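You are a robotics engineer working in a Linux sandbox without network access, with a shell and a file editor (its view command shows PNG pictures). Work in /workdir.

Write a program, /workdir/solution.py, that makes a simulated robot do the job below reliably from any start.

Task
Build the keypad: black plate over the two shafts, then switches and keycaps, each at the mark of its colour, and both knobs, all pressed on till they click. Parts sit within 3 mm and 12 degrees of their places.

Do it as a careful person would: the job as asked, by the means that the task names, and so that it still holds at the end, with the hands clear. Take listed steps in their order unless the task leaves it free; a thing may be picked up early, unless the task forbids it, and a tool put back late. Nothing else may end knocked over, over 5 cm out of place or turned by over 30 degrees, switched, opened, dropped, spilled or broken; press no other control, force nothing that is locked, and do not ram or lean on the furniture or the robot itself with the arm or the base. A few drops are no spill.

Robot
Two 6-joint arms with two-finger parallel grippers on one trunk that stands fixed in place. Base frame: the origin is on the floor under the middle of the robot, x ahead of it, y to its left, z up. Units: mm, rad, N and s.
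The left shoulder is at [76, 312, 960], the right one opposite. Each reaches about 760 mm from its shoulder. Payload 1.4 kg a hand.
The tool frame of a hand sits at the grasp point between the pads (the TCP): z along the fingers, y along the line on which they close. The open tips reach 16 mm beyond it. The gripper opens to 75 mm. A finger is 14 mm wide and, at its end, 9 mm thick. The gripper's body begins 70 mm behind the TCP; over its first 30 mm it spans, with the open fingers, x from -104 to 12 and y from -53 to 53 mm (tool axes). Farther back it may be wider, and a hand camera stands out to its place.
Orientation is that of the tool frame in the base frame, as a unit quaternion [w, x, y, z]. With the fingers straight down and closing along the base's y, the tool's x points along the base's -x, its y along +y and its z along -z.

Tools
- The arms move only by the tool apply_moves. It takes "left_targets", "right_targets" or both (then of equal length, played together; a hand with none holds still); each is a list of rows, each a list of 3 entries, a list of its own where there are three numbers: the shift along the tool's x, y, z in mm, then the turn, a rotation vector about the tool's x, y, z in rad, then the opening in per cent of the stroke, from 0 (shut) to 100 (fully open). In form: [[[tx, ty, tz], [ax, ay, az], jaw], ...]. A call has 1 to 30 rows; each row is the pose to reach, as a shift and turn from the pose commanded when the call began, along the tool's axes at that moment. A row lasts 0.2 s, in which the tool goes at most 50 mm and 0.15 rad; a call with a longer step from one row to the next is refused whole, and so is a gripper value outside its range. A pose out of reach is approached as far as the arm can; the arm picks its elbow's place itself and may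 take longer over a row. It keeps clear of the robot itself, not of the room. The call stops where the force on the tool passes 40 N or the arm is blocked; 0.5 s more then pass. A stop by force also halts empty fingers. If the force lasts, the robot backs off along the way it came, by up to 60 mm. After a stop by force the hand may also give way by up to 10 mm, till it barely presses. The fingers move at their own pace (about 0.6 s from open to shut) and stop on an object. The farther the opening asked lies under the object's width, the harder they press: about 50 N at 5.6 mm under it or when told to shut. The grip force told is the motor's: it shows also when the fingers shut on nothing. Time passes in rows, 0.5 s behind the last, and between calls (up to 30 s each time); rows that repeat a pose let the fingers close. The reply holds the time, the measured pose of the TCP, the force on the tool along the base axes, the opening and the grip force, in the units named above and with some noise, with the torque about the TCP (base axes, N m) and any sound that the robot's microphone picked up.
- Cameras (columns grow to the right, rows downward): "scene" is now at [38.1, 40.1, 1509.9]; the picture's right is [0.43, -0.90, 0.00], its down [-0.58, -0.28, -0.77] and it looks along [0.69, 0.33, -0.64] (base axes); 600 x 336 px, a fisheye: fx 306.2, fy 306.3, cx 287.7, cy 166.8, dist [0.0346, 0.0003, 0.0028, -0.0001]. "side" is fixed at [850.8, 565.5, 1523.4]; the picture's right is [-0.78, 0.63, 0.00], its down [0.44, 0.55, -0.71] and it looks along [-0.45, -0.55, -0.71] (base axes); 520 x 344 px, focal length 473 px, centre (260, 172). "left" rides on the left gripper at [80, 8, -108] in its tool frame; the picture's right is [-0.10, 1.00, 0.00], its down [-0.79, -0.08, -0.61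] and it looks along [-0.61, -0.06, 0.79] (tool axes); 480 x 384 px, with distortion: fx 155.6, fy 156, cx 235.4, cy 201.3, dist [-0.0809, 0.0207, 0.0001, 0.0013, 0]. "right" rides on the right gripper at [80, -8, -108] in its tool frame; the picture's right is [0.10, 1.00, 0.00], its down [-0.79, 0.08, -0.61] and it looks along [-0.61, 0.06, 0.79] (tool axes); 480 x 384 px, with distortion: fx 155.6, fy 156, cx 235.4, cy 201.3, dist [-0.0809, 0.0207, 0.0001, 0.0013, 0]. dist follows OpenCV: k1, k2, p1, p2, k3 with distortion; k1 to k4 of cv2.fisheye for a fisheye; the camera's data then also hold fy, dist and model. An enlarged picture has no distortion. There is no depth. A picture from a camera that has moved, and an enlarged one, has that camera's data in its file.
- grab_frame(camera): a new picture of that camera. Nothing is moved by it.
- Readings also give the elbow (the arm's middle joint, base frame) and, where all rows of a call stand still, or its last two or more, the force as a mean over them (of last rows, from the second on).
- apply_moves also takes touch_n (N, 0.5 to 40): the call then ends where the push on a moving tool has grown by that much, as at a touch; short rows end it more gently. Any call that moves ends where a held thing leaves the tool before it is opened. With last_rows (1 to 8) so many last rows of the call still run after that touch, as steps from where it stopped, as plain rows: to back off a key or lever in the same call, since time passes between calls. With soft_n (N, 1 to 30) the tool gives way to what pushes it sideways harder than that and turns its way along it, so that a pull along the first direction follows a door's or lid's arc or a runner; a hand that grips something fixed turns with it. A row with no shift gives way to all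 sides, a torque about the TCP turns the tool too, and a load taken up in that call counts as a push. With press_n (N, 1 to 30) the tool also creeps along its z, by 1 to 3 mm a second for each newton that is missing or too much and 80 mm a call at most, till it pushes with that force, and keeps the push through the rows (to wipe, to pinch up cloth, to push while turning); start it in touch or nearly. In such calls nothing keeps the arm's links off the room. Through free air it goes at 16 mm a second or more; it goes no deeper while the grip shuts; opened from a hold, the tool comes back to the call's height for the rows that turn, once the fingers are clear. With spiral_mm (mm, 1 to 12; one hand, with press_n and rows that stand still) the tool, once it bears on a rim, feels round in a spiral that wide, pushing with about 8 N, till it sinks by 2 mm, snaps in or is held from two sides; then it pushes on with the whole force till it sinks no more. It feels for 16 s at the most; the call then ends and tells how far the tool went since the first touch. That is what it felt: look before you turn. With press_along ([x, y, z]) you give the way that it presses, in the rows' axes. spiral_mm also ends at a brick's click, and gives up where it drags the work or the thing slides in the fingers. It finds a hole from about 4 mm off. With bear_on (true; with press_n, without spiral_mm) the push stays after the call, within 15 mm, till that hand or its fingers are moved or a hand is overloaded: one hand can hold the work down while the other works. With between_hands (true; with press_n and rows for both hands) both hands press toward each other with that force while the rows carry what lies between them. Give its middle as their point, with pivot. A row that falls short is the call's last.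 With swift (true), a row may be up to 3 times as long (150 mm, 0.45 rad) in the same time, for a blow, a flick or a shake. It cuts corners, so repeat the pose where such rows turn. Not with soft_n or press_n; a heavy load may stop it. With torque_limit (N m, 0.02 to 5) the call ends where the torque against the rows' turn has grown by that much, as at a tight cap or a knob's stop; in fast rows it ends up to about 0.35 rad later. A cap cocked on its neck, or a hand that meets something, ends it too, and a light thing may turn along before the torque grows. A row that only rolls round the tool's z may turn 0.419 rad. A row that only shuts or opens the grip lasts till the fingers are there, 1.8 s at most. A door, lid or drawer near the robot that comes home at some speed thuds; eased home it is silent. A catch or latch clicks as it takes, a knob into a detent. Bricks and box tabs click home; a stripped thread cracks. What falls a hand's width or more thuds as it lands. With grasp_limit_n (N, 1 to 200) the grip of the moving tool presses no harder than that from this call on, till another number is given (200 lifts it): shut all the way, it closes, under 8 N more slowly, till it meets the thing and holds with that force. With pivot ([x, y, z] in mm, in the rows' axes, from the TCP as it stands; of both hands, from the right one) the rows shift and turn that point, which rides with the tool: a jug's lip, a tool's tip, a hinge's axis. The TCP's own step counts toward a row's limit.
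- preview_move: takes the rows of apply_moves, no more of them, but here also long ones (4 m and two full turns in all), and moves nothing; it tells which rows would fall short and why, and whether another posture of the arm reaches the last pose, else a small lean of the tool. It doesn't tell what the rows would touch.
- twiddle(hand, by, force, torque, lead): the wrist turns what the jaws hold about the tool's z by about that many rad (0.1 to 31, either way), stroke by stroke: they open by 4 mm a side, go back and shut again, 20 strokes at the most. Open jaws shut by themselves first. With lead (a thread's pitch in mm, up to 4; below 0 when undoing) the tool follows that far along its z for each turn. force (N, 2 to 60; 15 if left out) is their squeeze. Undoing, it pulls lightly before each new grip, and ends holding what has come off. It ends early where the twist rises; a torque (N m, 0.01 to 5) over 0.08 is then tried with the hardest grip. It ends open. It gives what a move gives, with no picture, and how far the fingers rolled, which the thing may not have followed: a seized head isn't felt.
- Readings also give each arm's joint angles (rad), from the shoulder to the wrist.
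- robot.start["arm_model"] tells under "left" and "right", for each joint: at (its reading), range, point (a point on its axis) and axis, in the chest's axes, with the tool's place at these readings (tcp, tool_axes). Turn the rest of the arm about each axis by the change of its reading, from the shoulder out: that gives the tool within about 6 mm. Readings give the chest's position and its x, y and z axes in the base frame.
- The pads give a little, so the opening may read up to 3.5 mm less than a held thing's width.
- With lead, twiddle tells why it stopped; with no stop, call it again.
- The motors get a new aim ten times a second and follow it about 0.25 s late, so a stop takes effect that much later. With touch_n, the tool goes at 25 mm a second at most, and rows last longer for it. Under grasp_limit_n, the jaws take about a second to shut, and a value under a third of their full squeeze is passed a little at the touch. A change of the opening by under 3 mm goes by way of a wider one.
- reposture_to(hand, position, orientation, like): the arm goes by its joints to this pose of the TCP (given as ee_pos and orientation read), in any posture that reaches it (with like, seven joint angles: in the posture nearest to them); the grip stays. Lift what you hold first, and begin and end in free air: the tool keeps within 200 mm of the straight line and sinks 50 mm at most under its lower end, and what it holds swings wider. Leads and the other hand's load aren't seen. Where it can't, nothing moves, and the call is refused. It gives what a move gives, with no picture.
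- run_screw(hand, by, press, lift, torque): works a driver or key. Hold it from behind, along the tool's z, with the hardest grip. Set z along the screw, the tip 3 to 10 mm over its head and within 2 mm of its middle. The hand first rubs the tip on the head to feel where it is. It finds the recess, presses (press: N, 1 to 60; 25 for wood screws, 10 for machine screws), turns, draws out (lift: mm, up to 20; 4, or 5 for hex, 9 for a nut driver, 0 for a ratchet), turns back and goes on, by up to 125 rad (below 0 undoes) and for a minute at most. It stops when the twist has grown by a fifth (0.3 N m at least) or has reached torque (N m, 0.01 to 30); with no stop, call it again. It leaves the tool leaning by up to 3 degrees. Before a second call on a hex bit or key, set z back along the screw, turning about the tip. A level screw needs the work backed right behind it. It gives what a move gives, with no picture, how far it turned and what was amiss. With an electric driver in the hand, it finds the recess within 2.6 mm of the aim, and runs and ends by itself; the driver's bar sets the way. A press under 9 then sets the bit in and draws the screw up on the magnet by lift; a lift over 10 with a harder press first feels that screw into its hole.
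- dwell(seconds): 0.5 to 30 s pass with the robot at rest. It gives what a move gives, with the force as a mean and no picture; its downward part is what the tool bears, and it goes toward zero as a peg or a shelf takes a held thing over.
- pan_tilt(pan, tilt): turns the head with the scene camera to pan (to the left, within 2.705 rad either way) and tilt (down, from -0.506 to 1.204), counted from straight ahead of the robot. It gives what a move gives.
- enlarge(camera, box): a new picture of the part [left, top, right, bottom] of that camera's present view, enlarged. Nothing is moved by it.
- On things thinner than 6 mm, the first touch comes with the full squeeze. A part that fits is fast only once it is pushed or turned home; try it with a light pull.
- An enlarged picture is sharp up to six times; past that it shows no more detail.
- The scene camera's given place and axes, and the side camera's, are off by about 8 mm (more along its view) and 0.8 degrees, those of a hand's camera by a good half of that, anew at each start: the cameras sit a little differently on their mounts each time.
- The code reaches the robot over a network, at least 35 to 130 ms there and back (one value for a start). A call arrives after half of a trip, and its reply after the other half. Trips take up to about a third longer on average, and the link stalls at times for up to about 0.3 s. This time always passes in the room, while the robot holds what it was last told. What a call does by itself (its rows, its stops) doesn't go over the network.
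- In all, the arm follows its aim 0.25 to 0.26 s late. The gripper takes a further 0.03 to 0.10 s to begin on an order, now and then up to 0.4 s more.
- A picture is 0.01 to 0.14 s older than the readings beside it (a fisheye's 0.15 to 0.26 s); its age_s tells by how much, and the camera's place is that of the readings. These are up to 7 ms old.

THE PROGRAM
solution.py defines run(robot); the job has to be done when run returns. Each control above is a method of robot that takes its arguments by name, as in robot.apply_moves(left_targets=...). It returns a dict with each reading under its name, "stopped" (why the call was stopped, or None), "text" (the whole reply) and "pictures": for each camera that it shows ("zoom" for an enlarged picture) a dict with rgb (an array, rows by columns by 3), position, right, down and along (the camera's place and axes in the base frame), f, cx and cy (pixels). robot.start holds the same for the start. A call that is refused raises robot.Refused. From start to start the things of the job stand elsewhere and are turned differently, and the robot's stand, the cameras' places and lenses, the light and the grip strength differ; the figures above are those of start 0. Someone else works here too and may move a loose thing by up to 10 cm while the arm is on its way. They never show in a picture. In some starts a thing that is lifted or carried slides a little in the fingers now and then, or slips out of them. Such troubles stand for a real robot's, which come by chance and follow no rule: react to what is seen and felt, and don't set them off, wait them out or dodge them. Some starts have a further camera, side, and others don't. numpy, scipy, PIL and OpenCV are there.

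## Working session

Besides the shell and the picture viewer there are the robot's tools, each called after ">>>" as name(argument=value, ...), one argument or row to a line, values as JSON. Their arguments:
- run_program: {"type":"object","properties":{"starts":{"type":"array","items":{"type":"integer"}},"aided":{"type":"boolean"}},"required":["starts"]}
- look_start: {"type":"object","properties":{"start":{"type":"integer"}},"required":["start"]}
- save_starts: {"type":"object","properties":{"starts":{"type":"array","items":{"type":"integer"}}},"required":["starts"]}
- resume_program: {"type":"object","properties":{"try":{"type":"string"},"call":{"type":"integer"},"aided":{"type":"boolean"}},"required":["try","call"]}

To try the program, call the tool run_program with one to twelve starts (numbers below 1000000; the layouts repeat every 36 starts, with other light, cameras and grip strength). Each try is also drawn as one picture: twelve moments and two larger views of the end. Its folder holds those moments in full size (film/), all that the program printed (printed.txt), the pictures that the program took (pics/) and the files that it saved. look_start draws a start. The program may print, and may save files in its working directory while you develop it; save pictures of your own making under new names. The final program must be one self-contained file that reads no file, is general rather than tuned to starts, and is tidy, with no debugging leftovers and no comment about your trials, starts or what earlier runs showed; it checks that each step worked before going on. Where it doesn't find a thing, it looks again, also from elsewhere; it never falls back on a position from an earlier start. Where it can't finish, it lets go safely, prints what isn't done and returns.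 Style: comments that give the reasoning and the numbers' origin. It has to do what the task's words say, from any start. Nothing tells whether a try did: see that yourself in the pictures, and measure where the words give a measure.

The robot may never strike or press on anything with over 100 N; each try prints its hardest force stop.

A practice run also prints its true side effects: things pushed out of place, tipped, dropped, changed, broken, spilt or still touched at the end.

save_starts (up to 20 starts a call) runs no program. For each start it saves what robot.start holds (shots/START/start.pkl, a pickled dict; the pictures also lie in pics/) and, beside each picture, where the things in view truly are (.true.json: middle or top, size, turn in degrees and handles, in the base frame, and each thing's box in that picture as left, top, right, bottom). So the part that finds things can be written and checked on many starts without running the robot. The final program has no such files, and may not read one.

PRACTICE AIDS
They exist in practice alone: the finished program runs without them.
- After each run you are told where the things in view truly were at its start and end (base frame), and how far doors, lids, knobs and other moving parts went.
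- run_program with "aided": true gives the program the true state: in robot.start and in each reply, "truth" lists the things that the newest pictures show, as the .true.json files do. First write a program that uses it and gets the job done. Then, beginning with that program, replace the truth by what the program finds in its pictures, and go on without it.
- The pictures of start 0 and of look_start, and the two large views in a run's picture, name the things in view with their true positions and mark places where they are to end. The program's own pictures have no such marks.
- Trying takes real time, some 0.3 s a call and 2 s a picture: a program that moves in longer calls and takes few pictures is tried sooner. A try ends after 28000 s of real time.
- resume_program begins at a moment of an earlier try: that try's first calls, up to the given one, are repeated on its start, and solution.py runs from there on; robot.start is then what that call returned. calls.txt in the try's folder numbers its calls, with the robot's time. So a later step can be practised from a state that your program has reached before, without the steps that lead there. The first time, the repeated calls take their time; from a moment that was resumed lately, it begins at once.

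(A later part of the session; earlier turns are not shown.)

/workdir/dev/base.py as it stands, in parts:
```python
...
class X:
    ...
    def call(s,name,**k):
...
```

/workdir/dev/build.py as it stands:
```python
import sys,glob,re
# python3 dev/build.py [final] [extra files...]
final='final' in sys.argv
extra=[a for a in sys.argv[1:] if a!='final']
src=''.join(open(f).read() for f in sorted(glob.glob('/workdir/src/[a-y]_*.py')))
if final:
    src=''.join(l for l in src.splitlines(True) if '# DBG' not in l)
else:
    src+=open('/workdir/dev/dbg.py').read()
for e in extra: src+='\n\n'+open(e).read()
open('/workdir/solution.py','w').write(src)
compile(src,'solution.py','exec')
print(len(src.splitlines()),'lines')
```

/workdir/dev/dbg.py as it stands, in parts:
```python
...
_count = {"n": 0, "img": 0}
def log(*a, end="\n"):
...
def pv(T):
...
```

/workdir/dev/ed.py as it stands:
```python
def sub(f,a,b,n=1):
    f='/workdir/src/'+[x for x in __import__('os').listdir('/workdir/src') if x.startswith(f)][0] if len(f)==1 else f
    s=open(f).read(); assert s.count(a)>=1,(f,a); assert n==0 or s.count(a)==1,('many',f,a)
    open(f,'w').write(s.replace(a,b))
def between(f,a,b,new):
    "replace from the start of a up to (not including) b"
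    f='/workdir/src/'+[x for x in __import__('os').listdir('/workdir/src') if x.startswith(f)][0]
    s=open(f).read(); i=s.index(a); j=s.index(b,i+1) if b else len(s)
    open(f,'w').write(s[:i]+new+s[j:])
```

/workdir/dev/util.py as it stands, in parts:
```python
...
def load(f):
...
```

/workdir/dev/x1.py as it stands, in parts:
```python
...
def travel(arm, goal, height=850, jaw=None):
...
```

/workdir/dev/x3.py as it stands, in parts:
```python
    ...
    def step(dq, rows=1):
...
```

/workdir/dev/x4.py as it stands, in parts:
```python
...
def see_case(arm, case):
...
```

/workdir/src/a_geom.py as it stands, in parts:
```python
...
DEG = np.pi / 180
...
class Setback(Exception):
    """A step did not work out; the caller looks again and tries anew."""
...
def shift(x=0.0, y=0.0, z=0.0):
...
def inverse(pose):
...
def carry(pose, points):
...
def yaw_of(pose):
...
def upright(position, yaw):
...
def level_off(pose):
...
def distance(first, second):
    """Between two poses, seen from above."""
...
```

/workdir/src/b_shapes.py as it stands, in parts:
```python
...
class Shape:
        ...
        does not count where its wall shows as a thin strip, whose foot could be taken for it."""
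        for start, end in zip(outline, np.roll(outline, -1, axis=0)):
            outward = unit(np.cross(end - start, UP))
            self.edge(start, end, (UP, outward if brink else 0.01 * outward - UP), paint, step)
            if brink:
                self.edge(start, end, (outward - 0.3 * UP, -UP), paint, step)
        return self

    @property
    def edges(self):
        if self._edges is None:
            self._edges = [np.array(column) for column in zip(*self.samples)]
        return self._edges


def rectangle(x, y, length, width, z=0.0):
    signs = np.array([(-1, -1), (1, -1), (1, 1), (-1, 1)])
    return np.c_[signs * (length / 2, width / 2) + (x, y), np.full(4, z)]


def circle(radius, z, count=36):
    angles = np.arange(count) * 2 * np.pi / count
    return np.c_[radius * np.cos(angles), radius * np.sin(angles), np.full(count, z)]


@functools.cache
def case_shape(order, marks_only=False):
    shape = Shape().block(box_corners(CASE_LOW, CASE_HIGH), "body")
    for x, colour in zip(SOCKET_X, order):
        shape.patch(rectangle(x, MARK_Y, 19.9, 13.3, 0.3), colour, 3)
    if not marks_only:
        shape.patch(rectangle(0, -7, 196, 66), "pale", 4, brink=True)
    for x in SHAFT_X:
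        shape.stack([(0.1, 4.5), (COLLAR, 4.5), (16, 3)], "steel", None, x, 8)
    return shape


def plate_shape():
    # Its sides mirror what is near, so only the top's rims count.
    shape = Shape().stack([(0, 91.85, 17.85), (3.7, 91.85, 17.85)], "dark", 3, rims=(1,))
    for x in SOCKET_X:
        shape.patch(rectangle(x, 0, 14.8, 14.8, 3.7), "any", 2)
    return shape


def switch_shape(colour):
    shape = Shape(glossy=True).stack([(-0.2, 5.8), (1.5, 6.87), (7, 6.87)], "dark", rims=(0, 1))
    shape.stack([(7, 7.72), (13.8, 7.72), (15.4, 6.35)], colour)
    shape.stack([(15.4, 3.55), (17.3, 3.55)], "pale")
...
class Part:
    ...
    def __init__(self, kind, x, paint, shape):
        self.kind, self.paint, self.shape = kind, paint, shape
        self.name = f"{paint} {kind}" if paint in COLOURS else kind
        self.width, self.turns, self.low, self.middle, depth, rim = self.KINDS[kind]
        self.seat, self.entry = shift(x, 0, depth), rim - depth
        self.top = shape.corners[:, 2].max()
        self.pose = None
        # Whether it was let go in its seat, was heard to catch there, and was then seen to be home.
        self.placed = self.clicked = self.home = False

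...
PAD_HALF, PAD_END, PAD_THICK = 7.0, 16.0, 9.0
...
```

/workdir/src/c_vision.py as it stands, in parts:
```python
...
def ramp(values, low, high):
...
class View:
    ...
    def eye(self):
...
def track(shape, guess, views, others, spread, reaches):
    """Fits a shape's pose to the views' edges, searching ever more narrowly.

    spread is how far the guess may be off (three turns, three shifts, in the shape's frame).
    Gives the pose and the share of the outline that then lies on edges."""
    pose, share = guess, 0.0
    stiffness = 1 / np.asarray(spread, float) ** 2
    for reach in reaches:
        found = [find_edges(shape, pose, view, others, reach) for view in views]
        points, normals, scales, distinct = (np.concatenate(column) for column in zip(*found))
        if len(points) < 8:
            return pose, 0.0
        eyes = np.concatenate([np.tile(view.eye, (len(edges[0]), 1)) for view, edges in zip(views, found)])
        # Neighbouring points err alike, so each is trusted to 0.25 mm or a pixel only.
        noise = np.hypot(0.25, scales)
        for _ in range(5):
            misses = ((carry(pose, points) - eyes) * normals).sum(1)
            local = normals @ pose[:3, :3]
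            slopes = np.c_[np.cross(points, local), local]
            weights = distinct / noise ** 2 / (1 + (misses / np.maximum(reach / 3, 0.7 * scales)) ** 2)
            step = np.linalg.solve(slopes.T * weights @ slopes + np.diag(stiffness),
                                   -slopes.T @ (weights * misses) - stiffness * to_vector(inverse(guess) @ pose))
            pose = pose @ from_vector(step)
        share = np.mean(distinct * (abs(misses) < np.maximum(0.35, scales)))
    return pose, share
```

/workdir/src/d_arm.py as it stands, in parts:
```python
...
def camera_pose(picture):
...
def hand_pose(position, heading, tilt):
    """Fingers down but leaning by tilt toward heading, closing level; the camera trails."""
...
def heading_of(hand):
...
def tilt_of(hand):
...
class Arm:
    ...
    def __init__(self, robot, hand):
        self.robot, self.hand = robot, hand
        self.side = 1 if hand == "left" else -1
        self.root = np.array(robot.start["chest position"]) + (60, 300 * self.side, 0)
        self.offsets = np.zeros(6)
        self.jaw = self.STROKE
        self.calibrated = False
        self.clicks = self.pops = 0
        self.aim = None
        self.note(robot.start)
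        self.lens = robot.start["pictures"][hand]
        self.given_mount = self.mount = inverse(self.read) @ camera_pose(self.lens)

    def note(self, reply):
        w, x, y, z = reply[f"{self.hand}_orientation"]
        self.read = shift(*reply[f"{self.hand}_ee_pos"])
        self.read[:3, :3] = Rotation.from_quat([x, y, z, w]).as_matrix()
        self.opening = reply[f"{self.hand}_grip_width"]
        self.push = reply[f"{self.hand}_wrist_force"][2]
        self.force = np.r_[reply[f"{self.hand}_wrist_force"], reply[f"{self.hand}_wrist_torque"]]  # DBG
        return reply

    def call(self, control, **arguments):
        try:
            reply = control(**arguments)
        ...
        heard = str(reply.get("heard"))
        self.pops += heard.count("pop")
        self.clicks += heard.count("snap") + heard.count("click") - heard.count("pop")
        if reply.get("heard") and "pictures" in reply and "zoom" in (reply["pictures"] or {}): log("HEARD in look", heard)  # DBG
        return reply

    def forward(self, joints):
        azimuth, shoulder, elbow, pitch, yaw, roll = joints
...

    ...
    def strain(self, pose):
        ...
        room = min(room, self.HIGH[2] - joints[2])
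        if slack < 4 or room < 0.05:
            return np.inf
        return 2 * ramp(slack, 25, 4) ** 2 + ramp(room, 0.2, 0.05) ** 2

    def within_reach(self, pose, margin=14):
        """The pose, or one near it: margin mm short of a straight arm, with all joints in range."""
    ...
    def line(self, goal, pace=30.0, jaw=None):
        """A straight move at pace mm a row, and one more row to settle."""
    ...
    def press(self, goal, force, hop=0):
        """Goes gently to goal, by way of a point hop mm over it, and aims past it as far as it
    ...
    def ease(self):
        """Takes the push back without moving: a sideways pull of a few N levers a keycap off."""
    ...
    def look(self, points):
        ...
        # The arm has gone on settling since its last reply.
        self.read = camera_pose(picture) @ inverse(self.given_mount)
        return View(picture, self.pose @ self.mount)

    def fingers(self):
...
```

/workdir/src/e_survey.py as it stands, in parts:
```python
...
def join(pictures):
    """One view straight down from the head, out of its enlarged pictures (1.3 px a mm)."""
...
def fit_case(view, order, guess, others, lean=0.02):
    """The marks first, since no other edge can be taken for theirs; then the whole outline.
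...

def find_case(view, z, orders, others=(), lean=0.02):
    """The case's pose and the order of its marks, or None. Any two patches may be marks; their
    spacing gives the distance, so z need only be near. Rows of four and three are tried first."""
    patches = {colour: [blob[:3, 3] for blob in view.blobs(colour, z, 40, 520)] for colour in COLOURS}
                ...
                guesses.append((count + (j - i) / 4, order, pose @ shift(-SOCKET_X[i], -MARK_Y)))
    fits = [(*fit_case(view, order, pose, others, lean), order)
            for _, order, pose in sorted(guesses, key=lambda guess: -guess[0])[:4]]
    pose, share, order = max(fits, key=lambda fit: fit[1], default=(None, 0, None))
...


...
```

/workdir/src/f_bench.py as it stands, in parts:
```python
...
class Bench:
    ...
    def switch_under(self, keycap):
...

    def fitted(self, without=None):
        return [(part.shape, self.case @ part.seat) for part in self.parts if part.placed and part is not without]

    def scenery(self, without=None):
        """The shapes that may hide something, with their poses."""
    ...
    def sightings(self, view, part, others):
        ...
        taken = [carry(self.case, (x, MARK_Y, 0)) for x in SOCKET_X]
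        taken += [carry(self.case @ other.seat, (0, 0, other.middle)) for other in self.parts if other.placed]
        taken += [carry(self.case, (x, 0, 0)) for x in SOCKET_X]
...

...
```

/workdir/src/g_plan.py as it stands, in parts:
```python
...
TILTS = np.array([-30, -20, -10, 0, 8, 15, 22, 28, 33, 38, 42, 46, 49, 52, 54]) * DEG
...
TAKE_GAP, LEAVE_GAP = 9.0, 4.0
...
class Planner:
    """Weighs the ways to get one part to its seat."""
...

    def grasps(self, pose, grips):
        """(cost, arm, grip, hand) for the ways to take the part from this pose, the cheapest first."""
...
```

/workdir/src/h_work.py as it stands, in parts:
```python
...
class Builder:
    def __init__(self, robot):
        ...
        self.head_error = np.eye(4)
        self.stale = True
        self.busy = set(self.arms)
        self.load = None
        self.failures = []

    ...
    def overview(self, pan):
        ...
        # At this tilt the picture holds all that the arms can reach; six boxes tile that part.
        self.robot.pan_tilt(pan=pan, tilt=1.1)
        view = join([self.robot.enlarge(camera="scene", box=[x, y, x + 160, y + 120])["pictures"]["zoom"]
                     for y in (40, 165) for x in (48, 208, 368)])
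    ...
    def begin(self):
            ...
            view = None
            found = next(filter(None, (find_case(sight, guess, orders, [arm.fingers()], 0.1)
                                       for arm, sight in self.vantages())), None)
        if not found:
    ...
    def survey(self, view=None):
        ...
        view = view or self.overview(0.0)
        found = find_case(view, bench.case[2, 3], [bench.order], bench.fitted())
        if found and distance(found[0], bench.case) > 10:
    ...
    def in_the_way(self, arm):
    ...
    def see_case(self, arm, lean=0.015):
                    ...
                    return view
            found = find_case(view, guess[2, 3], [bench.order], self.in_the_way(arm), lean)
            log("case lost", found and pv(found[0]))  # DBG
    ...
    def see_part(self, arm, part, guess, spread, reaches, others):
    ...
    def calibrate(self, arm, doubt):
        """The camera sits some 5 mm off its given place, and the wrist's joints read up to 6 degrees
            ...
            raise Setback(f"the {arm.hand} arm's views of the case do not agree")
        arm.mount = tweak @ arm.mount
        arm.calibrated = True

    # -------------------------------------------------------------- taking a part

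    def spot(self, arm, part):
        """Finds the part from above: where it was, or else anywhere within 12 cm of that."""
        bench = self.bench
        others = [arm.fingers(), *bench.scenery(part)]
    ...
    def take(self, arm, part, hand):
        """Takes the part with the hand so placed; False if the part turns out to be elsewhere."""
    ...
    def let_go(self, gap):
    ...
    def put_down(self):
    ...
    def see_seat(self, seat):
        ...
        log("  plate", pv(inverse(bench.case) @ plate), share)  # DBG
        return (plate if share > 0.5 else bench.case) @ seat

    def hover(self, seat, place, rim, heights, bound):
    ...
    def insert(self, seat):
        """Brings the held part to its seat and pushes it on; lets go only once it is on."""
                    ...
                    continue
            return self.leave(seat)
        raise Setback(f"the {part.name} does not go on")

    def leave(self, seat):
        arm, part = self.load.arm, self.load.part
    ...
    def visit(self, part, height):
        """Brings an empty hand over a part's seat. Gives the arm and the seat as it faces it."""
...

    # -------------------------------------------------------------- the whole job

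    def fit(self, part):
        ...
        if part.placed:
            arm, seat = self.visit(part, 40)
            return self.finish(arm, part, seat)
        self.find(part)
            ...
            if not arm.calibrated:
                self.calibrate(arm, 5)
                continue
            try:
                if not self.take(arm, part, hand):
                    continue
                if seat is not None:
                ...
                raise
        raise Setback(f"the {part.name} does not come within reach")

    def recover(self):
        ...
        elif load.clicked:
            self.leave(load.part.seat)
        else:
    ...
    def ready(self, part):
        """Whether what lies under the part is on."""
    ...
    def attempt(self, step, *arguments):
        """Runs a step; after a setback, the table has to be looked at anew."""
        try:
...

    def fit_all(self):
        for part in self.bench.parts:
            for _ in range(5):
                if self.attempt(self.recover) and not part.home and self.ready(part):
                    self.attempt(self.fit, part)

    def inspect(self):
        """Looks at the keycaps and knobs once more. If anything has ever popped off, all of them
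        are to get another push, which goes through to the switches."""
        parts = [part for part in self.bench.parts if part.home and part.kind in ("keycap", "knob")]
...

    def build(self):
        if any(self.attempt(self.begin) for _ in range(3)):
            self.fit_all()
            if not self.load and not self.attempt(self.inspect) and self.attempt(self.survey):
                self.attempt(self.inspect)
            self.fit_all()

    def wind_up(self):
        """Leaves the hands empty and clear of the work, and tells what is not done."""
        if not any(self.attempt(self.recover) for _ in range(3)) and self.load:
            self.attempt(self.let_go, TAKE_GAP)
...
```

```bash
cd /workdir && cp -r src /tmp/src_023 && python3 - <<'EOF'
exec(open('dev/ed.py').read())
# --- arm: strain, frame
sub('d','''        if slack < 4 or room < 0.05:
            return np.inf
        return 2 * ramp(slack, 25, 4) ** 2 + ramp(room, 0.2, 0.05) ** 2''','''        if slack < 7 or room < 0.05:
            return np.inf
        return 3 * ramp(slack, 28, 7) ** 2 + ramp(room, 0.2, 0.05) ** 2''')
sub('d','''        self.offsets = np.zeros(6)
        self.jaw''','''        self.offsets, self.frame = np.zeros(6), np.eye(4)
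        self.jaw''')
sub('d','''        self.clicks = self.pops = 0
''','''        self.clicks = 0
''')
sub('d','''        self.read = shift(*reply[f"{self.hand}_ee_pos"])
''','''        self.read = self.frame @ shift(*reply[f"{self.hand}_ee_pos"])
''')
sub('d','''        self.pops += heard.count("pop")
''','')
sub('d','''        self.read = camera_pose(picture) @ inverse(self.given_mount)
''','''        self.read = self.frame @ camera_pose(picture) @ inverse(self.given_mount)
''')
sub('d','''    def forward(self, joints):''','''    def displace(self, way):
        """Shifts the frame in which this arm's places are told."""
        self.root, self.frame, self.read = self.root + way, shift(*way) @ self.frame, shift(*way) @ self.read

    def forward(self, joints):''')
sub('d','''        if reply.get("heard") and "pictures" in reply''','''        note_truth(reply)  # DBG
        if reply.get("heard") and "pictures" in reply''')
# --- case finder with what is fitted on it
sub('e','''def find_case(view, z, orders, others=(), lean=0.02):
    """The case's pose and the order of its marks, or None. Any two patches may be marks; their
    spacing gives the distance, so z need only be near. Rows of four and three are tried first."""''','''def find_case(view, z, orders, others=(), fitted=(), lean=0.02):
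    """The case's pose and the order of its marks, or None. Any two patches may be marks; their
    spacing gives the distance, so z need only be near. Rows of four and three are tried first.
    The other shapes and the parts fitted on the case may hide some of it."""''')
sub('e','''    fits = [(*fit_case(view, order, pose, others, lean), order)
            for''','''    fits = [(*fit_case(view, order, pose, [*others, *((part.shape, pose @ part.seat) for part in fitted)], lean), order)
            for''')
sub('f','''    def fitted(self, without=None):
        return [(part.shape, self.case @ part.seat) for part in self.parts if part.placed and part is not without]
''','''    @property
    def placed(self):
        return [part for part in self.parts if part.placed]

    def fitted(self, without=None):
        return [(part.shape, self.case @ part.seat) for part in self.placed if part is not without]
''')
sub('f','for other in self.parts if other.placed]','for other in self.placed]')
sub('h','[arm.fingers()], 0.1)\n','[arm.fingers()], lean=0.1)\n')
sub('h','[bench.order], bench.fitted())','[bench.order], fitted=bench.placed)')
sub('h','self.in_the_way(arm), lean)','self.in_the_way(arm), bench.placed, lean)')
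sub('h','''        self.robot.pan_tilt(pan=pan, tilt=1.1)
        view = join([self.robot.enlarge(camera="scene", box=[x, y, x + 160, y + 120])["pictures"]["zoom"]''','''        call = self.arms[0].call
        call(self.robot.pan_tilt, pan=pan, tilt=1.1)
        view = join([call(self.robot.enlarge, camera="scene", box=[x, y, x + 160, y + 120])["pictures"]["zoom"]''')
sub('h','''        arm.mount = tweak @ arm.mount
        arm.calibrated = True
''','''        arm.mount = tweak @ arm.mount
        # Two arms still disagree by up to 15 mm on where the case is, so the second goes by the first.
        if any(other.calibrated for other in self.arms) and distance(bench.case, known) < 20:
            arm.displace((known - bench.case)[:3, 3])
            log("displace", (known - bench.case)[:3, 3])  # DBG
            bench.case = upright(known[:3, 3], yaw_of(bench.case))
        arm.calibrated = True
''')
# --- parts
sub('b','''        # Whether it was let go in its seat, was heard to catch there, and was then seen to be home.
        self.placed = self.clicked = self.home = False''','''        # Whether it was let go in its seat, and whether it is known to be fast there.
        self.placed = self.home = False''')
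# --- planner
sub('g','''    def grasps(self, pose, grips):''','''    def best_presser(self):
        """The arm and its pose with shut fingers on the middle of the seated part's top."""
        top = carry(self.bench.case @ self.part.seat, (0, 0, self.part.top))
        ways = []
        for arm, turned, tilt in itertools.product(self.arms, (0, -30, 30, -60, 60), TILTS):
            hand = hand_pose((0, 0, 0), np.arctan2(*(top - arm.root)[1::-1]) + turned * DEG, tilt)
            # It is the pads' lowest edge that bears.
            edge = np.copysign(PAD_HALF - 2, tilt) * ramp(abs(tilt), 0, 8 * DEG)
            hand[:3, 3] = top - carry(hand, (edge, 0, PAD_END))
            ways.append((self.cost(arm, hand, 0, self.boxes) + abs(turned) / 200, arm, hand))
        cost, arm, hand = min(ways, key=lambda way: way[0])
        if cost == np.inf:
            raise Setback(f"the seat of the {self.part.name} is out of reach")
        return arm, hand

    def grasps(self, pose, grips):''')
between('h','    def leave(self, seat):','    # -------------------------------------------------------------- the whole job','''    @property
    def unheard(self):
        """How many clicks are missing: each part but the plate clicks once as it catches."""
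        placed = sum(part.kind != "plate" for part in self.bench.placed)
        return max(0, placed - sum(arm.clicks for arm in self.arms))

    def leave(self):
        """Lets go of the part in its seat. It is home if it has clicked and is seen there."""
        arm, part = self.load.arm, self.load.part
        arm.ease()
        part.placed = True
        # Between two keycaps there is room for a finger and 1 mm more.
        narrow = part.kind == "keycap" and abs(arm.pose[:3, 1] @ self.bench.case[:3, 0]) > 0.7
        self.let_go(LEAVE_GAP - 1.9 * narrow)
        part.home = part.kind != "plate" and not self.unheard and self.see_seated(arm, part) is not None

    def see_seated(self, arm, part):
        """How high the part's top stands over where it belongs; None if it is not there at all."""
        bench = self.bench
        self.see_case(arm)
        place, others = bench.case @ part.seat, bench.scenery(part)
        pose, share, view = self.see_part(arm, part, place, (0.02, 0.02, 0.02, 1, 1, 2), (5, 3, 1.5, 0.6), others)
        error, bare = inverse(place) @ pose, False
        if part.kind == "keycap":
            # A bare switch has the same colour and much of the same outline, so that is tried too.
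            switch = bench.switch_under(part)
            others = [arm.fingers(), *(other for other in others if other[0] is not switch.shape)]
            bare = track(switch.shape, bench.case @ switch.seat, [view], others,
                         (0.02, 0.02, 0.02, 1, 1, 1), (1.5, 0.6))[1] > 0.7
        log("  CHECK", part.name, pv(error), share, bare, self.unheard, true_of(part))  # DBG
        if share < 0.35 or bare or np.hypot(*error[:2, 3]) > 3.5:
            return None
        return carry(error, part.shape.corners)[:, 2].max() - part.top

    def finish(self, part):
        """Presses on a part in its seat with shut fingers, till no click is missing."""
        bench = self.bench
        arm, hand = Planner(bench, [arm for arm in self.arms if arm.calibrated], part, self.failures).best_presser()
        log("plan press", part.name, arm.hand, tilt_of(hand) / DEG, heading_of(hand) / DEG)  # DBG
        # Should this fail, the next try is to be from another side.
        self.failures.append((arm, hand))
        relative = inverse(bench.case) @ hand
        self.travel(arm, shift(z=30) @ hand, 0)
        # A catch takes up to 13 N as read, and the joints' friction may hide as much as 5 N.
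        for force in (10, None) if part.kind == "plate" else (13, 22, None):
            high = self.see_seated(arm, part)
            if high is None:
                part.placed, part.pose = False, None
                raise Setback(f"the {part.name} is not in its place")
            part.home = part.kind != "plate" and not self.unheard
            if part.home or not force:
                break
            hand = shift(z=max(high - 1, 0)) @ level_off(bench.case) @ relative
            arm.line(shift(z=8) @ hand, 8)
            arm.line(shift(z=3) @ hand, 3)
            arm.press(shift(z=-2) @ hand, force)
            arm.ease()
            arm.line(arm.within_reach(shift(z=30) @ hand), 10)
        # The plate has no catch: it is home if it lies flat now. So is a part whose click went unheard.
        part.home = part.home or high < 2.5
        if not part.home:
            raise Setback(f"the {part.name} stands proud of its seat")

''')
sub('h','return self.leave(seat)','return self.leave()')
sub('h','self.leave(load.part.seat)','self.leave()')
sub('h','''            arm, seat = self.visit(part, 40)
            return self.finish(arm, part, seat)''','''            return self.finish(part)''')
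sub('h','for _ in range(5):\n                if self.attempt(self.recover)','for _ in range(6):\n                if self.attempt(self.recover)')
between('h','    def inspect(self):','    def wind_up(self):','''    def build(self):
        if any(self.attempt(self.begin) for _ in range(3)):
            self.fit_all()
            # If a click is missing, something may have come loose. A push on a keycap goes
            # through to its switch.
            for part in self.bench.placed:
                part.home &= not (self.unheard and part.kind in ("keycap", "knob"))
            self.fit_all()

''')
sub('h','relative = inverse(bench.case) @ hand','relative = inverse(level_off(bench.case)) @ hand')
s=open('dev/dbg.py').read()
s+='''
def note_truth(reply):
    if reply.get("truth"): _count.setdefault("truth", {}).update({t["name"] + (str(round(t["centre"][1] / 60)) if "knob" in t["name"] else ""): t for t in reply["truth"]})
def true_of(part):
    return " ".join(f"T{[int(v) for v in t['centre']]}t{t.get('tilt')}" for n, t in _count.get("truth", {}).items() if all(w in t["name"].split() for w in part.name.split()) and n != "plate rest" and (part.kind != "switch" or "plate" not in n))
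'''
open('dev/dbg.py','w').write(s)
EOF
python3 dev/build.py; grep -n "pops\|\.clicked\|visit" src/*.py | cut -c1-140; grep -h "^  plate" runs/023*/log.txt | awk '{print $NF}' | sort -n | head -20 | tr '\n' ' '
```

```text
1841 lines
src/d_arm.py:79:        # A part snaps as it catches, and pops if it is pulled off again.
src/h_work.py:414:                if load.clicked or load.offsets(place)[:, 2].max() < rim - 2.5:
src/h_work.py:431:            if not load.clicked:
src/h_work.py:433:            if load.clicked:
src/h_work.py:469:                    if not load.clicked:
src/h_work.py:471:                        self.see_case(arm); log("  ON2", part.name, pv(inverse(bench.case @ seat) @ load.pose), load.click
src/h_work.py:472:                if part.kind == "keycap" and not load.clicked:
src/h_work.py:573:        elif load.clicked:
0.8 0.81 0.83 0.85 0.85 0.85 0.85 0.86 0.86 0.86 0.87 0.87 0.87 0.87 0.87 0.87 0.88 0.88 0.88 0.88 
```

```bash
cd /workdir && python3 - <<'EOF'
exec(open('dev/ed.py').read())
sub('h','''        # Should this fail, the next try is to be from another side.
        self.failures.append((arm, hand))
''','')
between('h','            try:\n                if not self.take(arm, part, hand):','        raise Setback(f"the {part.name} does not come within reach")','''            elif self.take(arm, part, hand):
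                if seat is not None:
                    return self.insert(seat)
                self.put_down()
''')
sub('h','''                self.calibrate(arm, 5)
                continue
''','''                self.calibrate(arm, 5)
''')
sub('h','''        """Runs a step; after a setback, the table has to be looked at anew."""''','''        """Runs a step. After a setback the table has to be looked at anew, and the hand's pose
        is one to avoid."""''')
sub('h','''            self.stale = True
            return False
''','''            self.stale = True
            self.failures += [(arm, arm.pose) for arm in self.busy]
            return False
''')
between('h','    def fit_all(self):','    def build(self):','''    def fit_all(self):
        """Takes the parts in their order, and gives each six tries."""
        tries = dict.fromkeys(self.bench.parts, 6)
        while part := next((part for part in tries if tries[part] and not part.home and self.ready(part)), None):
            tries[part] -= 1
            if self.attempt(self.recover) and not part.home:
                self.attempt(self.fit, part)

''')
sub('h','''        return (plate if share > 0.5 else bench.case) @ seat
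''','''        if share < 0.4 and len(bench.placed) == 1:
            bench.plate.home = False
            raise Setback("the plate has been moved")
        return (plate if share > 0.5 else bench.case) @ seat
''')
EOF
python3 dev/build.py && sed -n '/    def fit(self, part)/,/def recover/p' src/h_work.py
```

```text
1840 lines
    def fit(self, part):
        if self.stale or part.pose is None and not part.placed:
            self.survey()
        if part.placed:
            return self.finish(part)
        self.find(part)
        for _ in range(8):
            arm, hand, seat = Planner(self.bench, self.arms, part, self.failures).plan()
            if not arm.calibrated:
                self.calibrate(arm, 5)
            elif self.take(arm, part, hand):
                if seat is not None:
                    return self.insert(seat)
                self.put_down()
        raise Setback(f"the {part.name} does not come within reach")

    def recover(self):
```

>>> run_program(
  starts=[61,63,45,47,48,65],
  aided=true,
)

```text
start 61: the program ran to its end; ended at 1168 s after 458 calls; force stops 0; side effects: none; picture: runs/029_start61/film.png
truly, at the start (base frame, mm): keypad case middle [527.0, 52.0, 778.0], turned -79.0 degrees; black switch plate middle [407.0, 93.0, 774.0], turned -93.0 degrees; red key switch middle [565.0, 256.0, 771.0], turned -106.0 degrees; yellow key switch middle [475.0, 193.0, 771.0], turned 69.0 degrees; green key switch middle [351.0, 86.0, 771.0], turned 52.0 degrees; blue key switch middle [468.0, 243.0, 771.0], turned -121.0 degrees; red keycap middle [375.0, -101.0, 765.0], turned -111.0 degrees; yellow keycap middle [416.0, -38.0, 765.0], turned -63.0 degrees; green keycap middle [442.0, -160.0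, 765.0], turned -76.0 degrees; blue keycap middle [601.0, -184.0, 765.0], turned -167.0 degrees; silver knob middle [645.0, -40.0, 768.0], turned -150.0 degrees; silver knob middle [593.0, -104.0, 768.0], turned 69.0 degrees; plate rest middle [407.0, 93.0, 766.0], turned -93.0 degrees; folded glasses middle [628.0, 70.0, 781.0], turned -86.0 degrees; glasses case middle [680.0, 250.0, 780.0], turned -80.0 degrees
truly, at the end (base frame, mm): keypad case middle [527.0, 52.0, 778.0], turned -79.0 degrees; black switch plate middle [531.0, 54.0, 792.0], turned -82.0 degrees; red key switch middle [565.0, 256.0, 771.0], turned -106.0 degrees; yellow key switch middle [475.0, 193.0, 771.0], turned 69.0 degrees; green key switch middle [351.0, 86.0, 771.0], turned 52.0 degrees; blue key switch middle [468.0, 243.0, 771.0], turned -121.0 degrees; red keycap middle [375.0, -101.0, 765.0], turned -111.0 degrees; yellow keycap middle [416.0, -38.0, 765.0], turned -63.0 degrees; green keycap middle [442.0, -160.0, 765.0], turned -76.0 degrees; blue keycap middle [601.0, -184.0, 765.0], turned -167.0 degrees; silver knob middle [645.0, -40.0, 768.0], turned -150.0 degrees; silver knob middle [593.0, -104.0, 768.0], turned 69.0 degrees
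Setback: the left arm stopped: stopped in row 6 (left hand): the held thing left the tool; the commanded pose is now the measured one.
Setback: the plate is not where it was seen.
Setback: the plate is nowhere to be seen.
Setback: the plate is nowhere to be seen.
Setback: the plate is nowhere to be seen.
Setback: the plate is nowhere to be seen.
Setback: the plate is nowhere to be seen.
Setback: the plate is nowhere to be seen.
Setback: the plate is nowhere to be seen.
Setback: the plate is nowhere to be seen.
Setback: the plate is nowhere to be seen.
Setback: the plate is nowhere to be seen.
Not done: plate, red switch, yellow switch, green switch, blue switch, red keycap, yellow keycap, green keycap, blue keycap, knob, knob.

start 63: the program ran to its end; ended at 661 s after 468 calls; force stops 0; side effects: none; picture: runs/029_start63/film.png
truly, at the start (base frame, mm): keypad case middle [541.0, 63.0, 778.0], turned -86.0 degrees; black switch plate middle [387.0, 119.0, 774.0], turned -79.0 degrees; red key switch middle [577.0, 215.0, 771.0], turned -10.0 degrees; yellow key switch middle [497.0, 256.0, 771.0], turned 60.0 degrees; green key switch middle [468.0, 175.0, 771.0], turned -146.0 degrees; blue key switch middle [448.0, 242.0, 771.0], turned -13.0 degrees; red keycap middle [370.0, -17.0, 765.0], turned 73.0 degrees; yellow keycap middle [458.0, -27.0, 765.0], turned 178.0 degrees; green keycap middle [440.0, -98.0, 765.0], turned -154.0 degrees; blue keycap middle [417.0, -162.0, 765.0], turned -170.0 degrees; silver knob middle [573.0, -89.0, 768.0], turned -84.0 degrees; silver knob middle [562.0, -146.0, 768.0], turned -76.0 degrees; green stylus middle [585.0, -650.0, 830.0], turned -90.0 degrees; round holder middle [585.0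, -650.0, 780.0], turned -90.0 degrees; plate rest middle [387.0, 119.0, 766.0], turned -79.0 degrees
truly, at the end (base frame, mm): keypad case middle [541.0, 63.0, 778.0], turned -86.0 degrees; black switch plate middle [548.0, 64.0, 782.0], turned -86.0 degrees; red key switch middle [545.0, 106.0, 788.0], turned 5.0 degrees; yellow key switch middle [547.0, 78.0, 788.0], turned 5.0 degrees; green key switch middle [549.0, 50.0, 788.0], turned -175.0 degrees; blue key switch middle [551.0, 22.0, 788.0], turned -85.0 degrees; red keycap middle [545.0, 106.0, 800.0], turned 95.0 degrees; yellow keycap middle [547.0, 78.0, 800.0], turned -175.0 degrees; green keycap middle [549.0, 50.0, 800.0], turned -176.0 degrees; blue keycap middle [551.0, 22.0, 800.0], turned -176.0 degrees; silver knob middle [554.0, -12.0, 793.0], turned -42.0 degrees; silver knob middle [542.0, 139.0, 793.0], turned -113.0 degrees
The keypad is built.

start 45: the program ran to its end; ended at 2021 s after 1015 calls; force stops 0; side effects: none; picture: runs/029_start45/film.png
truly, at the start (base frame, mm): keypad case middle [394.0, -66.0, 778.0], turned -141.0 degrees; black switch plate middle [295.0, 26.0, 774.0], turned -139.0 degrees; red key switch middle [551.0, 84.0, 771.0], turned -86.0 degrees; yellow key switch middle [495.0, 106.0, 771.0], turned 47.0 degrees; green key switch middle [497.0, 162.0, 771.0], turned 32.0 degrees; blue key switch middle [518.0, 132.0, 771.0], turned 154.0 degrees; red keycap middle [209.0, -70.0, 765.0], turned 33.0 degrees; yellow keycap middle [291.0, -215.0, 765.0], turned -9.0 degrees; green keycap middle [216.0, -241.0, 765.0], turned -154.0 degrees; blue keycap middle [196.0, -196.0, 765.0], turned -115.0 degrees; silver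 knob middle [401.0, -203.0, 768.0], turned -98.0 degrees; silver knob middle [305.0, -291.0, 768.0], turned -44.0 degrees; folded glasses middle [494.0, -112.0, 781.0], turned -131.0 degrees; plate rest middle [295.0, 26.0, 766.0], turned -139.0 degrees; power bank middle [484.0, -244.0, 772.0], turned -135.0 degrees; charging cord middle [429.0, -381.0, 762.0]
truly, at the end (base frame, mm): keypad case middle [394.0, -66.0, 778.0], turned -141.0 degrees; black switch plate middle [399.0, -71.0, 782.0], turned 39.0 degrees; red key switch middle [431.0, -45.0, 788.0], turned -141.0 degrees; yellow key switch middle [410.0, -63.0, 788.0], turned 40.0 degrees; green key switch middle [388.0, -81.0, 788.0], turned -51.0 degrees; blue key switch middle [366.0, -98.0, 788.0], turned 39.0 degrees; red keycap middle [431.0, -45.0, 800.0], turned -141.0 degrees; yellow keycap middle [410.0, -63.0, 800.0], turned -50.0 degrees; green keycap middle [388.0, -81.0, 800.0], turned -50.0 degrees; blue keycap middle [196.0, -196.0, 765.0], turned -115.0 degrees; silver knob middle [340.0, -120.0, 793.0], turned -140.0 degrees; silver knob middle [458.0, -23.0, 793.0], turned 68.0 degrees; green stylus middle [-46.0, -590.0, 830.0], turned -135.0 degrees; round holder middle [-46.0, -590.0, 780.0], turned -135.0 degrees; trackpad middle [162.0, -807.0, 768.0], slid to -0.0 (shut 0.0, open 1.0); left ctrl key middle [289.0, -751.0, 771.0], slid to -0.0 (shut 0.0, open 1.0)
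truly, parts that move: trackpad slides from 0 (shut) to 1 (open) mm: -0 at the start, -0 to -0 on the way, -0 at the end; left shift key slides from 0 (shut) to 1 (open) mm: -0 at the start, -0 to -0 on the way, -0 at the end; left ctrl key slides from 0 (shut) to 1 (open) mm: -0 at the start, -0 to -0 on the way, -0 at the end
Setback: the red keycap was lost from sight.
Setback: the right hand finds nothing under it.
Setback: the left hand finds nothing under it.
Setback: the blue keycap is not where it was seen.
Setback: the blue keycap is nowhere to be seen.
Setback: the blue keycap is nowhere to be seen.
Setback: the blue keycap is nowhere to be seen.
Setback: the blue keycap is nowhere to be seen.
Setback: the blue keycap is nowhere to be seen.
Setback: the blue keycap is nowhere to be seen.
Setback: the blue keycap is nowhere to be seen.
Setback: the blue keycap is nowhere to be seen.
Setback: the blue keycap is nowhere to be seen.
Setback: the blue keycap is nowhere to be seen.
Setback: the blue keycap is nowhere to be seen.
Not done: blue keycap.

start 47: the program ran to its end; ended at 966 s after 606 calls; force stops 0; side effects: none; picture: runs/029_start47/film.png
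truly, at the start (base frame, mm): keypad case middle [503.0, -99.0, 778.0], turned -141.0 degrees; black switch plate middle [355.0, -67.0, 774.0], turned -146.0 degrees; red key switch middle [589.0, 1.0, 771.0], turned 145.0 degrees; yellow key switch middle [477.0, 40.0, 771.0], turned 113.0 degrees; green key switch middle [586.0, 57.0, 771.0], turned -31.0 degrees; blue key switch middle [530.0, 130.0, 771.0], turned -97.0 degrees; red keycap middle [252.0, -137.0, 765.0], turned -3.0 degrees; yellow keycap middle [456.0, -271.0, 765.0], turned -76.0 degrees; green keycap middle [194.0, -242.0, 765.0], turned -28.0 degrees; blue keycap middle [388.0, -241.0, 765.0], turned 46.0 degrees; silver knob middle [352.0, -181.0, 768.0], turned -161.0 degrees; silver knob middle [439.0, -316.0, 768.0], turned -54.0 degrees; plate rest middle [355.0, -67.0, 766.0], turned -146.0 degrees; power bank middle [555.0, -315.0, 772.0], turned -135.0 degrees; folded glasses middle [564.0, -182.0, 781.0], turned -131.0 degrees; charging cord middle [500.0, -451.0, 762.0]
truly, at the end (base frame, mm): keypad case middle [505.0, -98.0, 778.0], turned -141.0 degrees; black switch plate middle [509.0, -104.0, 782.0], turned -141.0 degrees; red key switch middle [542.0, -77.0, 788.0], turned 129.0 degrees; yellow key switch middle [520.0, -95.0, 788.0], turned 129.0 degrees; green key switch middle [498.0, -112.0, 788.0], turned -52.0 degrees; blue key switch middle [476.0, -130.0, 788.0], turned -141.0 degrees; red keycap middle [542.0, -77.0, 800.0], turned -52.0 degrees; yellow keycap middle [520.0, -95.0, 800.0], turned -141.0 degrees; green keycap middle [498.0, -112.0, 800.0], turned -51.0 degrees; blue keycap middle [476.0, -130.0, 800.0], turned 129.0 degrees; silver knob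 middle [568.0, -56.0, 793.0], turned 105.0 degrees; silver knob middle [450.0, -151.0, 793.0], turned -129.0 degrees; green stylus middle [25.0, -661.0, 830.0], turned -135.0 degrees; round holder middle [25.0, -661.0, 780.0], turned -135.0 degrees; trackpad middle [233.0, -877.0, 768.0], slid to -0.0 (shut 0.0, open 1.0); left ctrl key middle [360.0, -822.0, 771.0], slid to -0.0 (shut 0.0, open 1.0)
truly, parts that move: trackpad slides from 0 (shut) to 1 (open) mm: -0 at the start, -0 to -0 on the way, -0 at the end; left ctrl key slides from 0 (shut) to 1 (open) mm: -0 at the start, -0 to -0 on the way, -0 at the end
Setback: the red switch was lost from sight.
Setback: the green keycap was lost from sight.
Setback: the green keycap sits badly in the fingers.
The keypad is built.

start 48: the program ran to its end; ended at 928 s after 609 calls; force stops 0; side effects: none; picture: runs/029_start48/film.png
truly, at the start (base frame, mm): keypad case middle [485.0, -55.0, 778.0], turned -144.0 degrees; black switch plate middle [399.0, 22.0, 774.0], turned -129.0 degrees; red key switch middle [641.0, -2.0, 771.0], turned -100.0 degrees; yellow key switch middle [545.0, 99.0, 771.0], turned 160.0 degrees; green key switch middle [386.0, 98.0, 771.0], turned 79.0 degrees; blue key switch middle [497.0, 202.0, 771.0], turned 2.0 degrees; red keycap middle [315.0, -100.0, 765.0], turned -158.0 degrees; yellow keycap middle [367.0, -159.0, 765.0], turned -16.0 degrees; green keycap middle [205.0, -97.0, 765.0], turned 162.0 degrees; blue keycap middle [437.0, -227.0, 765.0], turned -84.0 degrees; silver knob middle [297.0, -143.0, 768.0], turned -25.0 degrees; silver knob middle [225.0, -186.0, 768.0], turned -154.0 degrees; power bank middle [555.0, -244.0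, 772.0], turned -135.0 degrees; charging cord middle [500.0, -381.0, 762.0]; folded glasses middle [564.0, -112.0, 781.0], turned -131.0 degrees; plate rest middle [399.0, 22.0, 766.0], turned -129.0 degrees
truly, at the end (base frame, mm): keypad case middle [485.0, -55.0, 778.0], turned -144.0 degrees; black switch plate middle [489.0, -61.0, 782.0], turned -144.0 degrees; red key switch middle [523.0, -36.0, 788.0], turned 128.0 degrees; yellow key switch middle [500.0, -53.0, 788.0], turned 127.0 degrees; green key switch middle [478.0, -69.0, 788.0], turned 37.0 degrees; blue key switch middle [455.0, -86.0, 788.0], turned 38.0 degrees; red keycap middle [523.0, -36.0, 800.0], turned 126.0 degrees; yellow keycap middle [367.0, -159.0, 765.0], turned -16.0 degrees; green keycap middle [478.0, -69.0, 800.0], turned -144.0 degrees; blue keycap middle [455.0, -86.0, 800.0], turned -143.0 degrees; silver knob middle [428.0, -106.0, 793.0], turned -116.0 degrees; silver knob middle [550.0, -16.0, 793.0], turned 128.0 degrees; green stylus middle [25.0, -590.0, 830.0], turned -135.0 degrees; round holder middle [25.0, -590.0, 780.0], turned -135.0 degrees; trackpad middle [233.0, -807.0, 768.0], slid to -0.0 (shut 0.0, open 1.0); fn key middle [345.0, -770.0, 771.0], slid to -0.0 (shut 0.0, open 1.0)
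truly, parts that move: trackpad slides from 0 (shut) to 1 (open) mm: -0 at the start, -0 to -0 on the way, -0 at the end; fn key slides from 0 (shut) to 1 (open) mm: -0 at the start, -0 to -0 on the way, -0 at the end
Setback: the yellow keycap is not where it was seen.
Setback: the yellow keycap is not where it was seen.
Setback: no hand can bring the yellow keycap to its seat.
Setback: no hand can bring the yellow keycap to its seat.
Setback: no hand can bring the yellow keycap to its seat.
Setback: no hand can bring the yellow keycap to its seat.
Setback: the green keycap was lost from sight.
Setback: no hand can bring the yellow keycap to its seat.
Setback: no hand can bring the yellow keycap to its seat.
Setback: no hand can bring the yellow keycap to its seat.
Setback: no hand can bring the yellow keycap to its seat.
Setback: no hand can bring the yellow keycap to its seat.
Setback: no hand can bring the yellow keycap to its seat.
Not done: yellow keycap.

start 65: the program ran to its end; ended at 1778 s after 946 calls; force stops 0; side effects: none; picture: runs/029_start65/film.png
truly, at the start (base frame, mm): keypad case middle [434.0, -152.0, 778.0], turned -140.0 degrees; black switch plate middle [419.0, -35.0, 774.0], turned -129.0 degrees; red key switch middle [572.0, -120.0, 771.0], turned -115.0 degrees; yellow key switch middle [540.0, 41.0, 771.0], turned -119.0 degrees; green key switch middle [503.0, 88.0, 771.0], turned 100.0 degrees; blue key switch middle [395.0, 24.0, 771.0], turned -164.0 degrees; red keycap middle [274.0, -305.0, 765.0], turned -176.0 degrees; yellow keycap middle [425.0, -263.0, 765.0], turned -132.0 degrees; green keycap middle [203.0, -229.0, 765.0], turned -136.0 degrees; blue keycap middle [240.0, -335.0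, 765.0], turned -116.0 degrees; silver knob middle [294.0, -140.0, 768.0], turned -29.0 degrees; silver knob middle [186.0, -368.0, 768.0], turned -122.0 degrees; power bank middle [520.0, -350.0, 772.0], turned -135.0 degrees; charging cord middle [465.0, -487.0, 762.0]; folded glasses middle [529.0, -218.0, 781.0], turned -131.0 degrees; charging plug middle [478.0, -582.0, 764.0], turned 135.0 degrees
truly, at the end (base frame, mm): keypad case middle [434.0, -151.0, 778.0], turned -140.0 degrees; black switch plate middle [438.0, -157.0, 782.0], turned -140.0 degrees; red key switch middle [471.0, -130.0, 788.0], turned -140.0 degrees; yellow key switch middle [449.0, -148.0, 788.0], turned -141.0 degrees; green key switch middle [428.0, -166.0, 788.0], turned 41.0 degrees; blue key switch middle [407.0, -184.0, 788.0], turned 130.0 degrees; red keycap middle [471.0, -130.0, 800.0], turned -49.0 degrees; yellow keycap middle [449.0, -148.0, 800.0], turned -49.0 degrees; green keycap middle [428.0, -166.0, 800.0], turned -50.0 degrees; blue keycap middle [407.0, -184.0, 800.0], turned -140.0 degrees; silver knob middle [496.0, -108.0, 793.0], turned -29.0 degrees; silver knob middle [186.0, -368.0, 768.0], turned -122.0 degrees; green stylus middle [-10.0, -697.0, 830.0], turned -135.0 degrees; round holder middle [-10.0, -697.0, 780.0], turned -135.0 degrees; left ctrl key middle [325.0, -857.0, 771.0], slid to -0.0 (shut 0.0, open 1.0); trackpad middle [198.0, -913.0, 768.0], slid to -0.0 (shut 0.0, open 1.0)
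truly, parts that move: left ctrl key slides from 0 (shut) to 1 (open) mm: -0 at the start, -0 to -0 on the way, -0 at the end; trackpad slides from 0 (shut) to 1 (open) mm: -0 at the start, -0 to -0 on the way, -0 at the end
Setback: the knob is not where it was seen.
Setback: the knob is nowhere to be seen.
Setback: the knob is nowhere to be seen.
Setback: the knob is nowhere to be seen.
Setback: the knob is nowhere to be seen.
Setback: the knob is nowhere to be seen.
Setback: the knob is nowhere to be seen.
Setback: the knob is nowhere to be seen.
Setback: the knob is nowhere to be seen.
Setback: the knob is nowhere to be seen.
Setback: the knob is nowhere to be seen.
Setback: the knob is nowhere to be seen.
Not done: knob.
```

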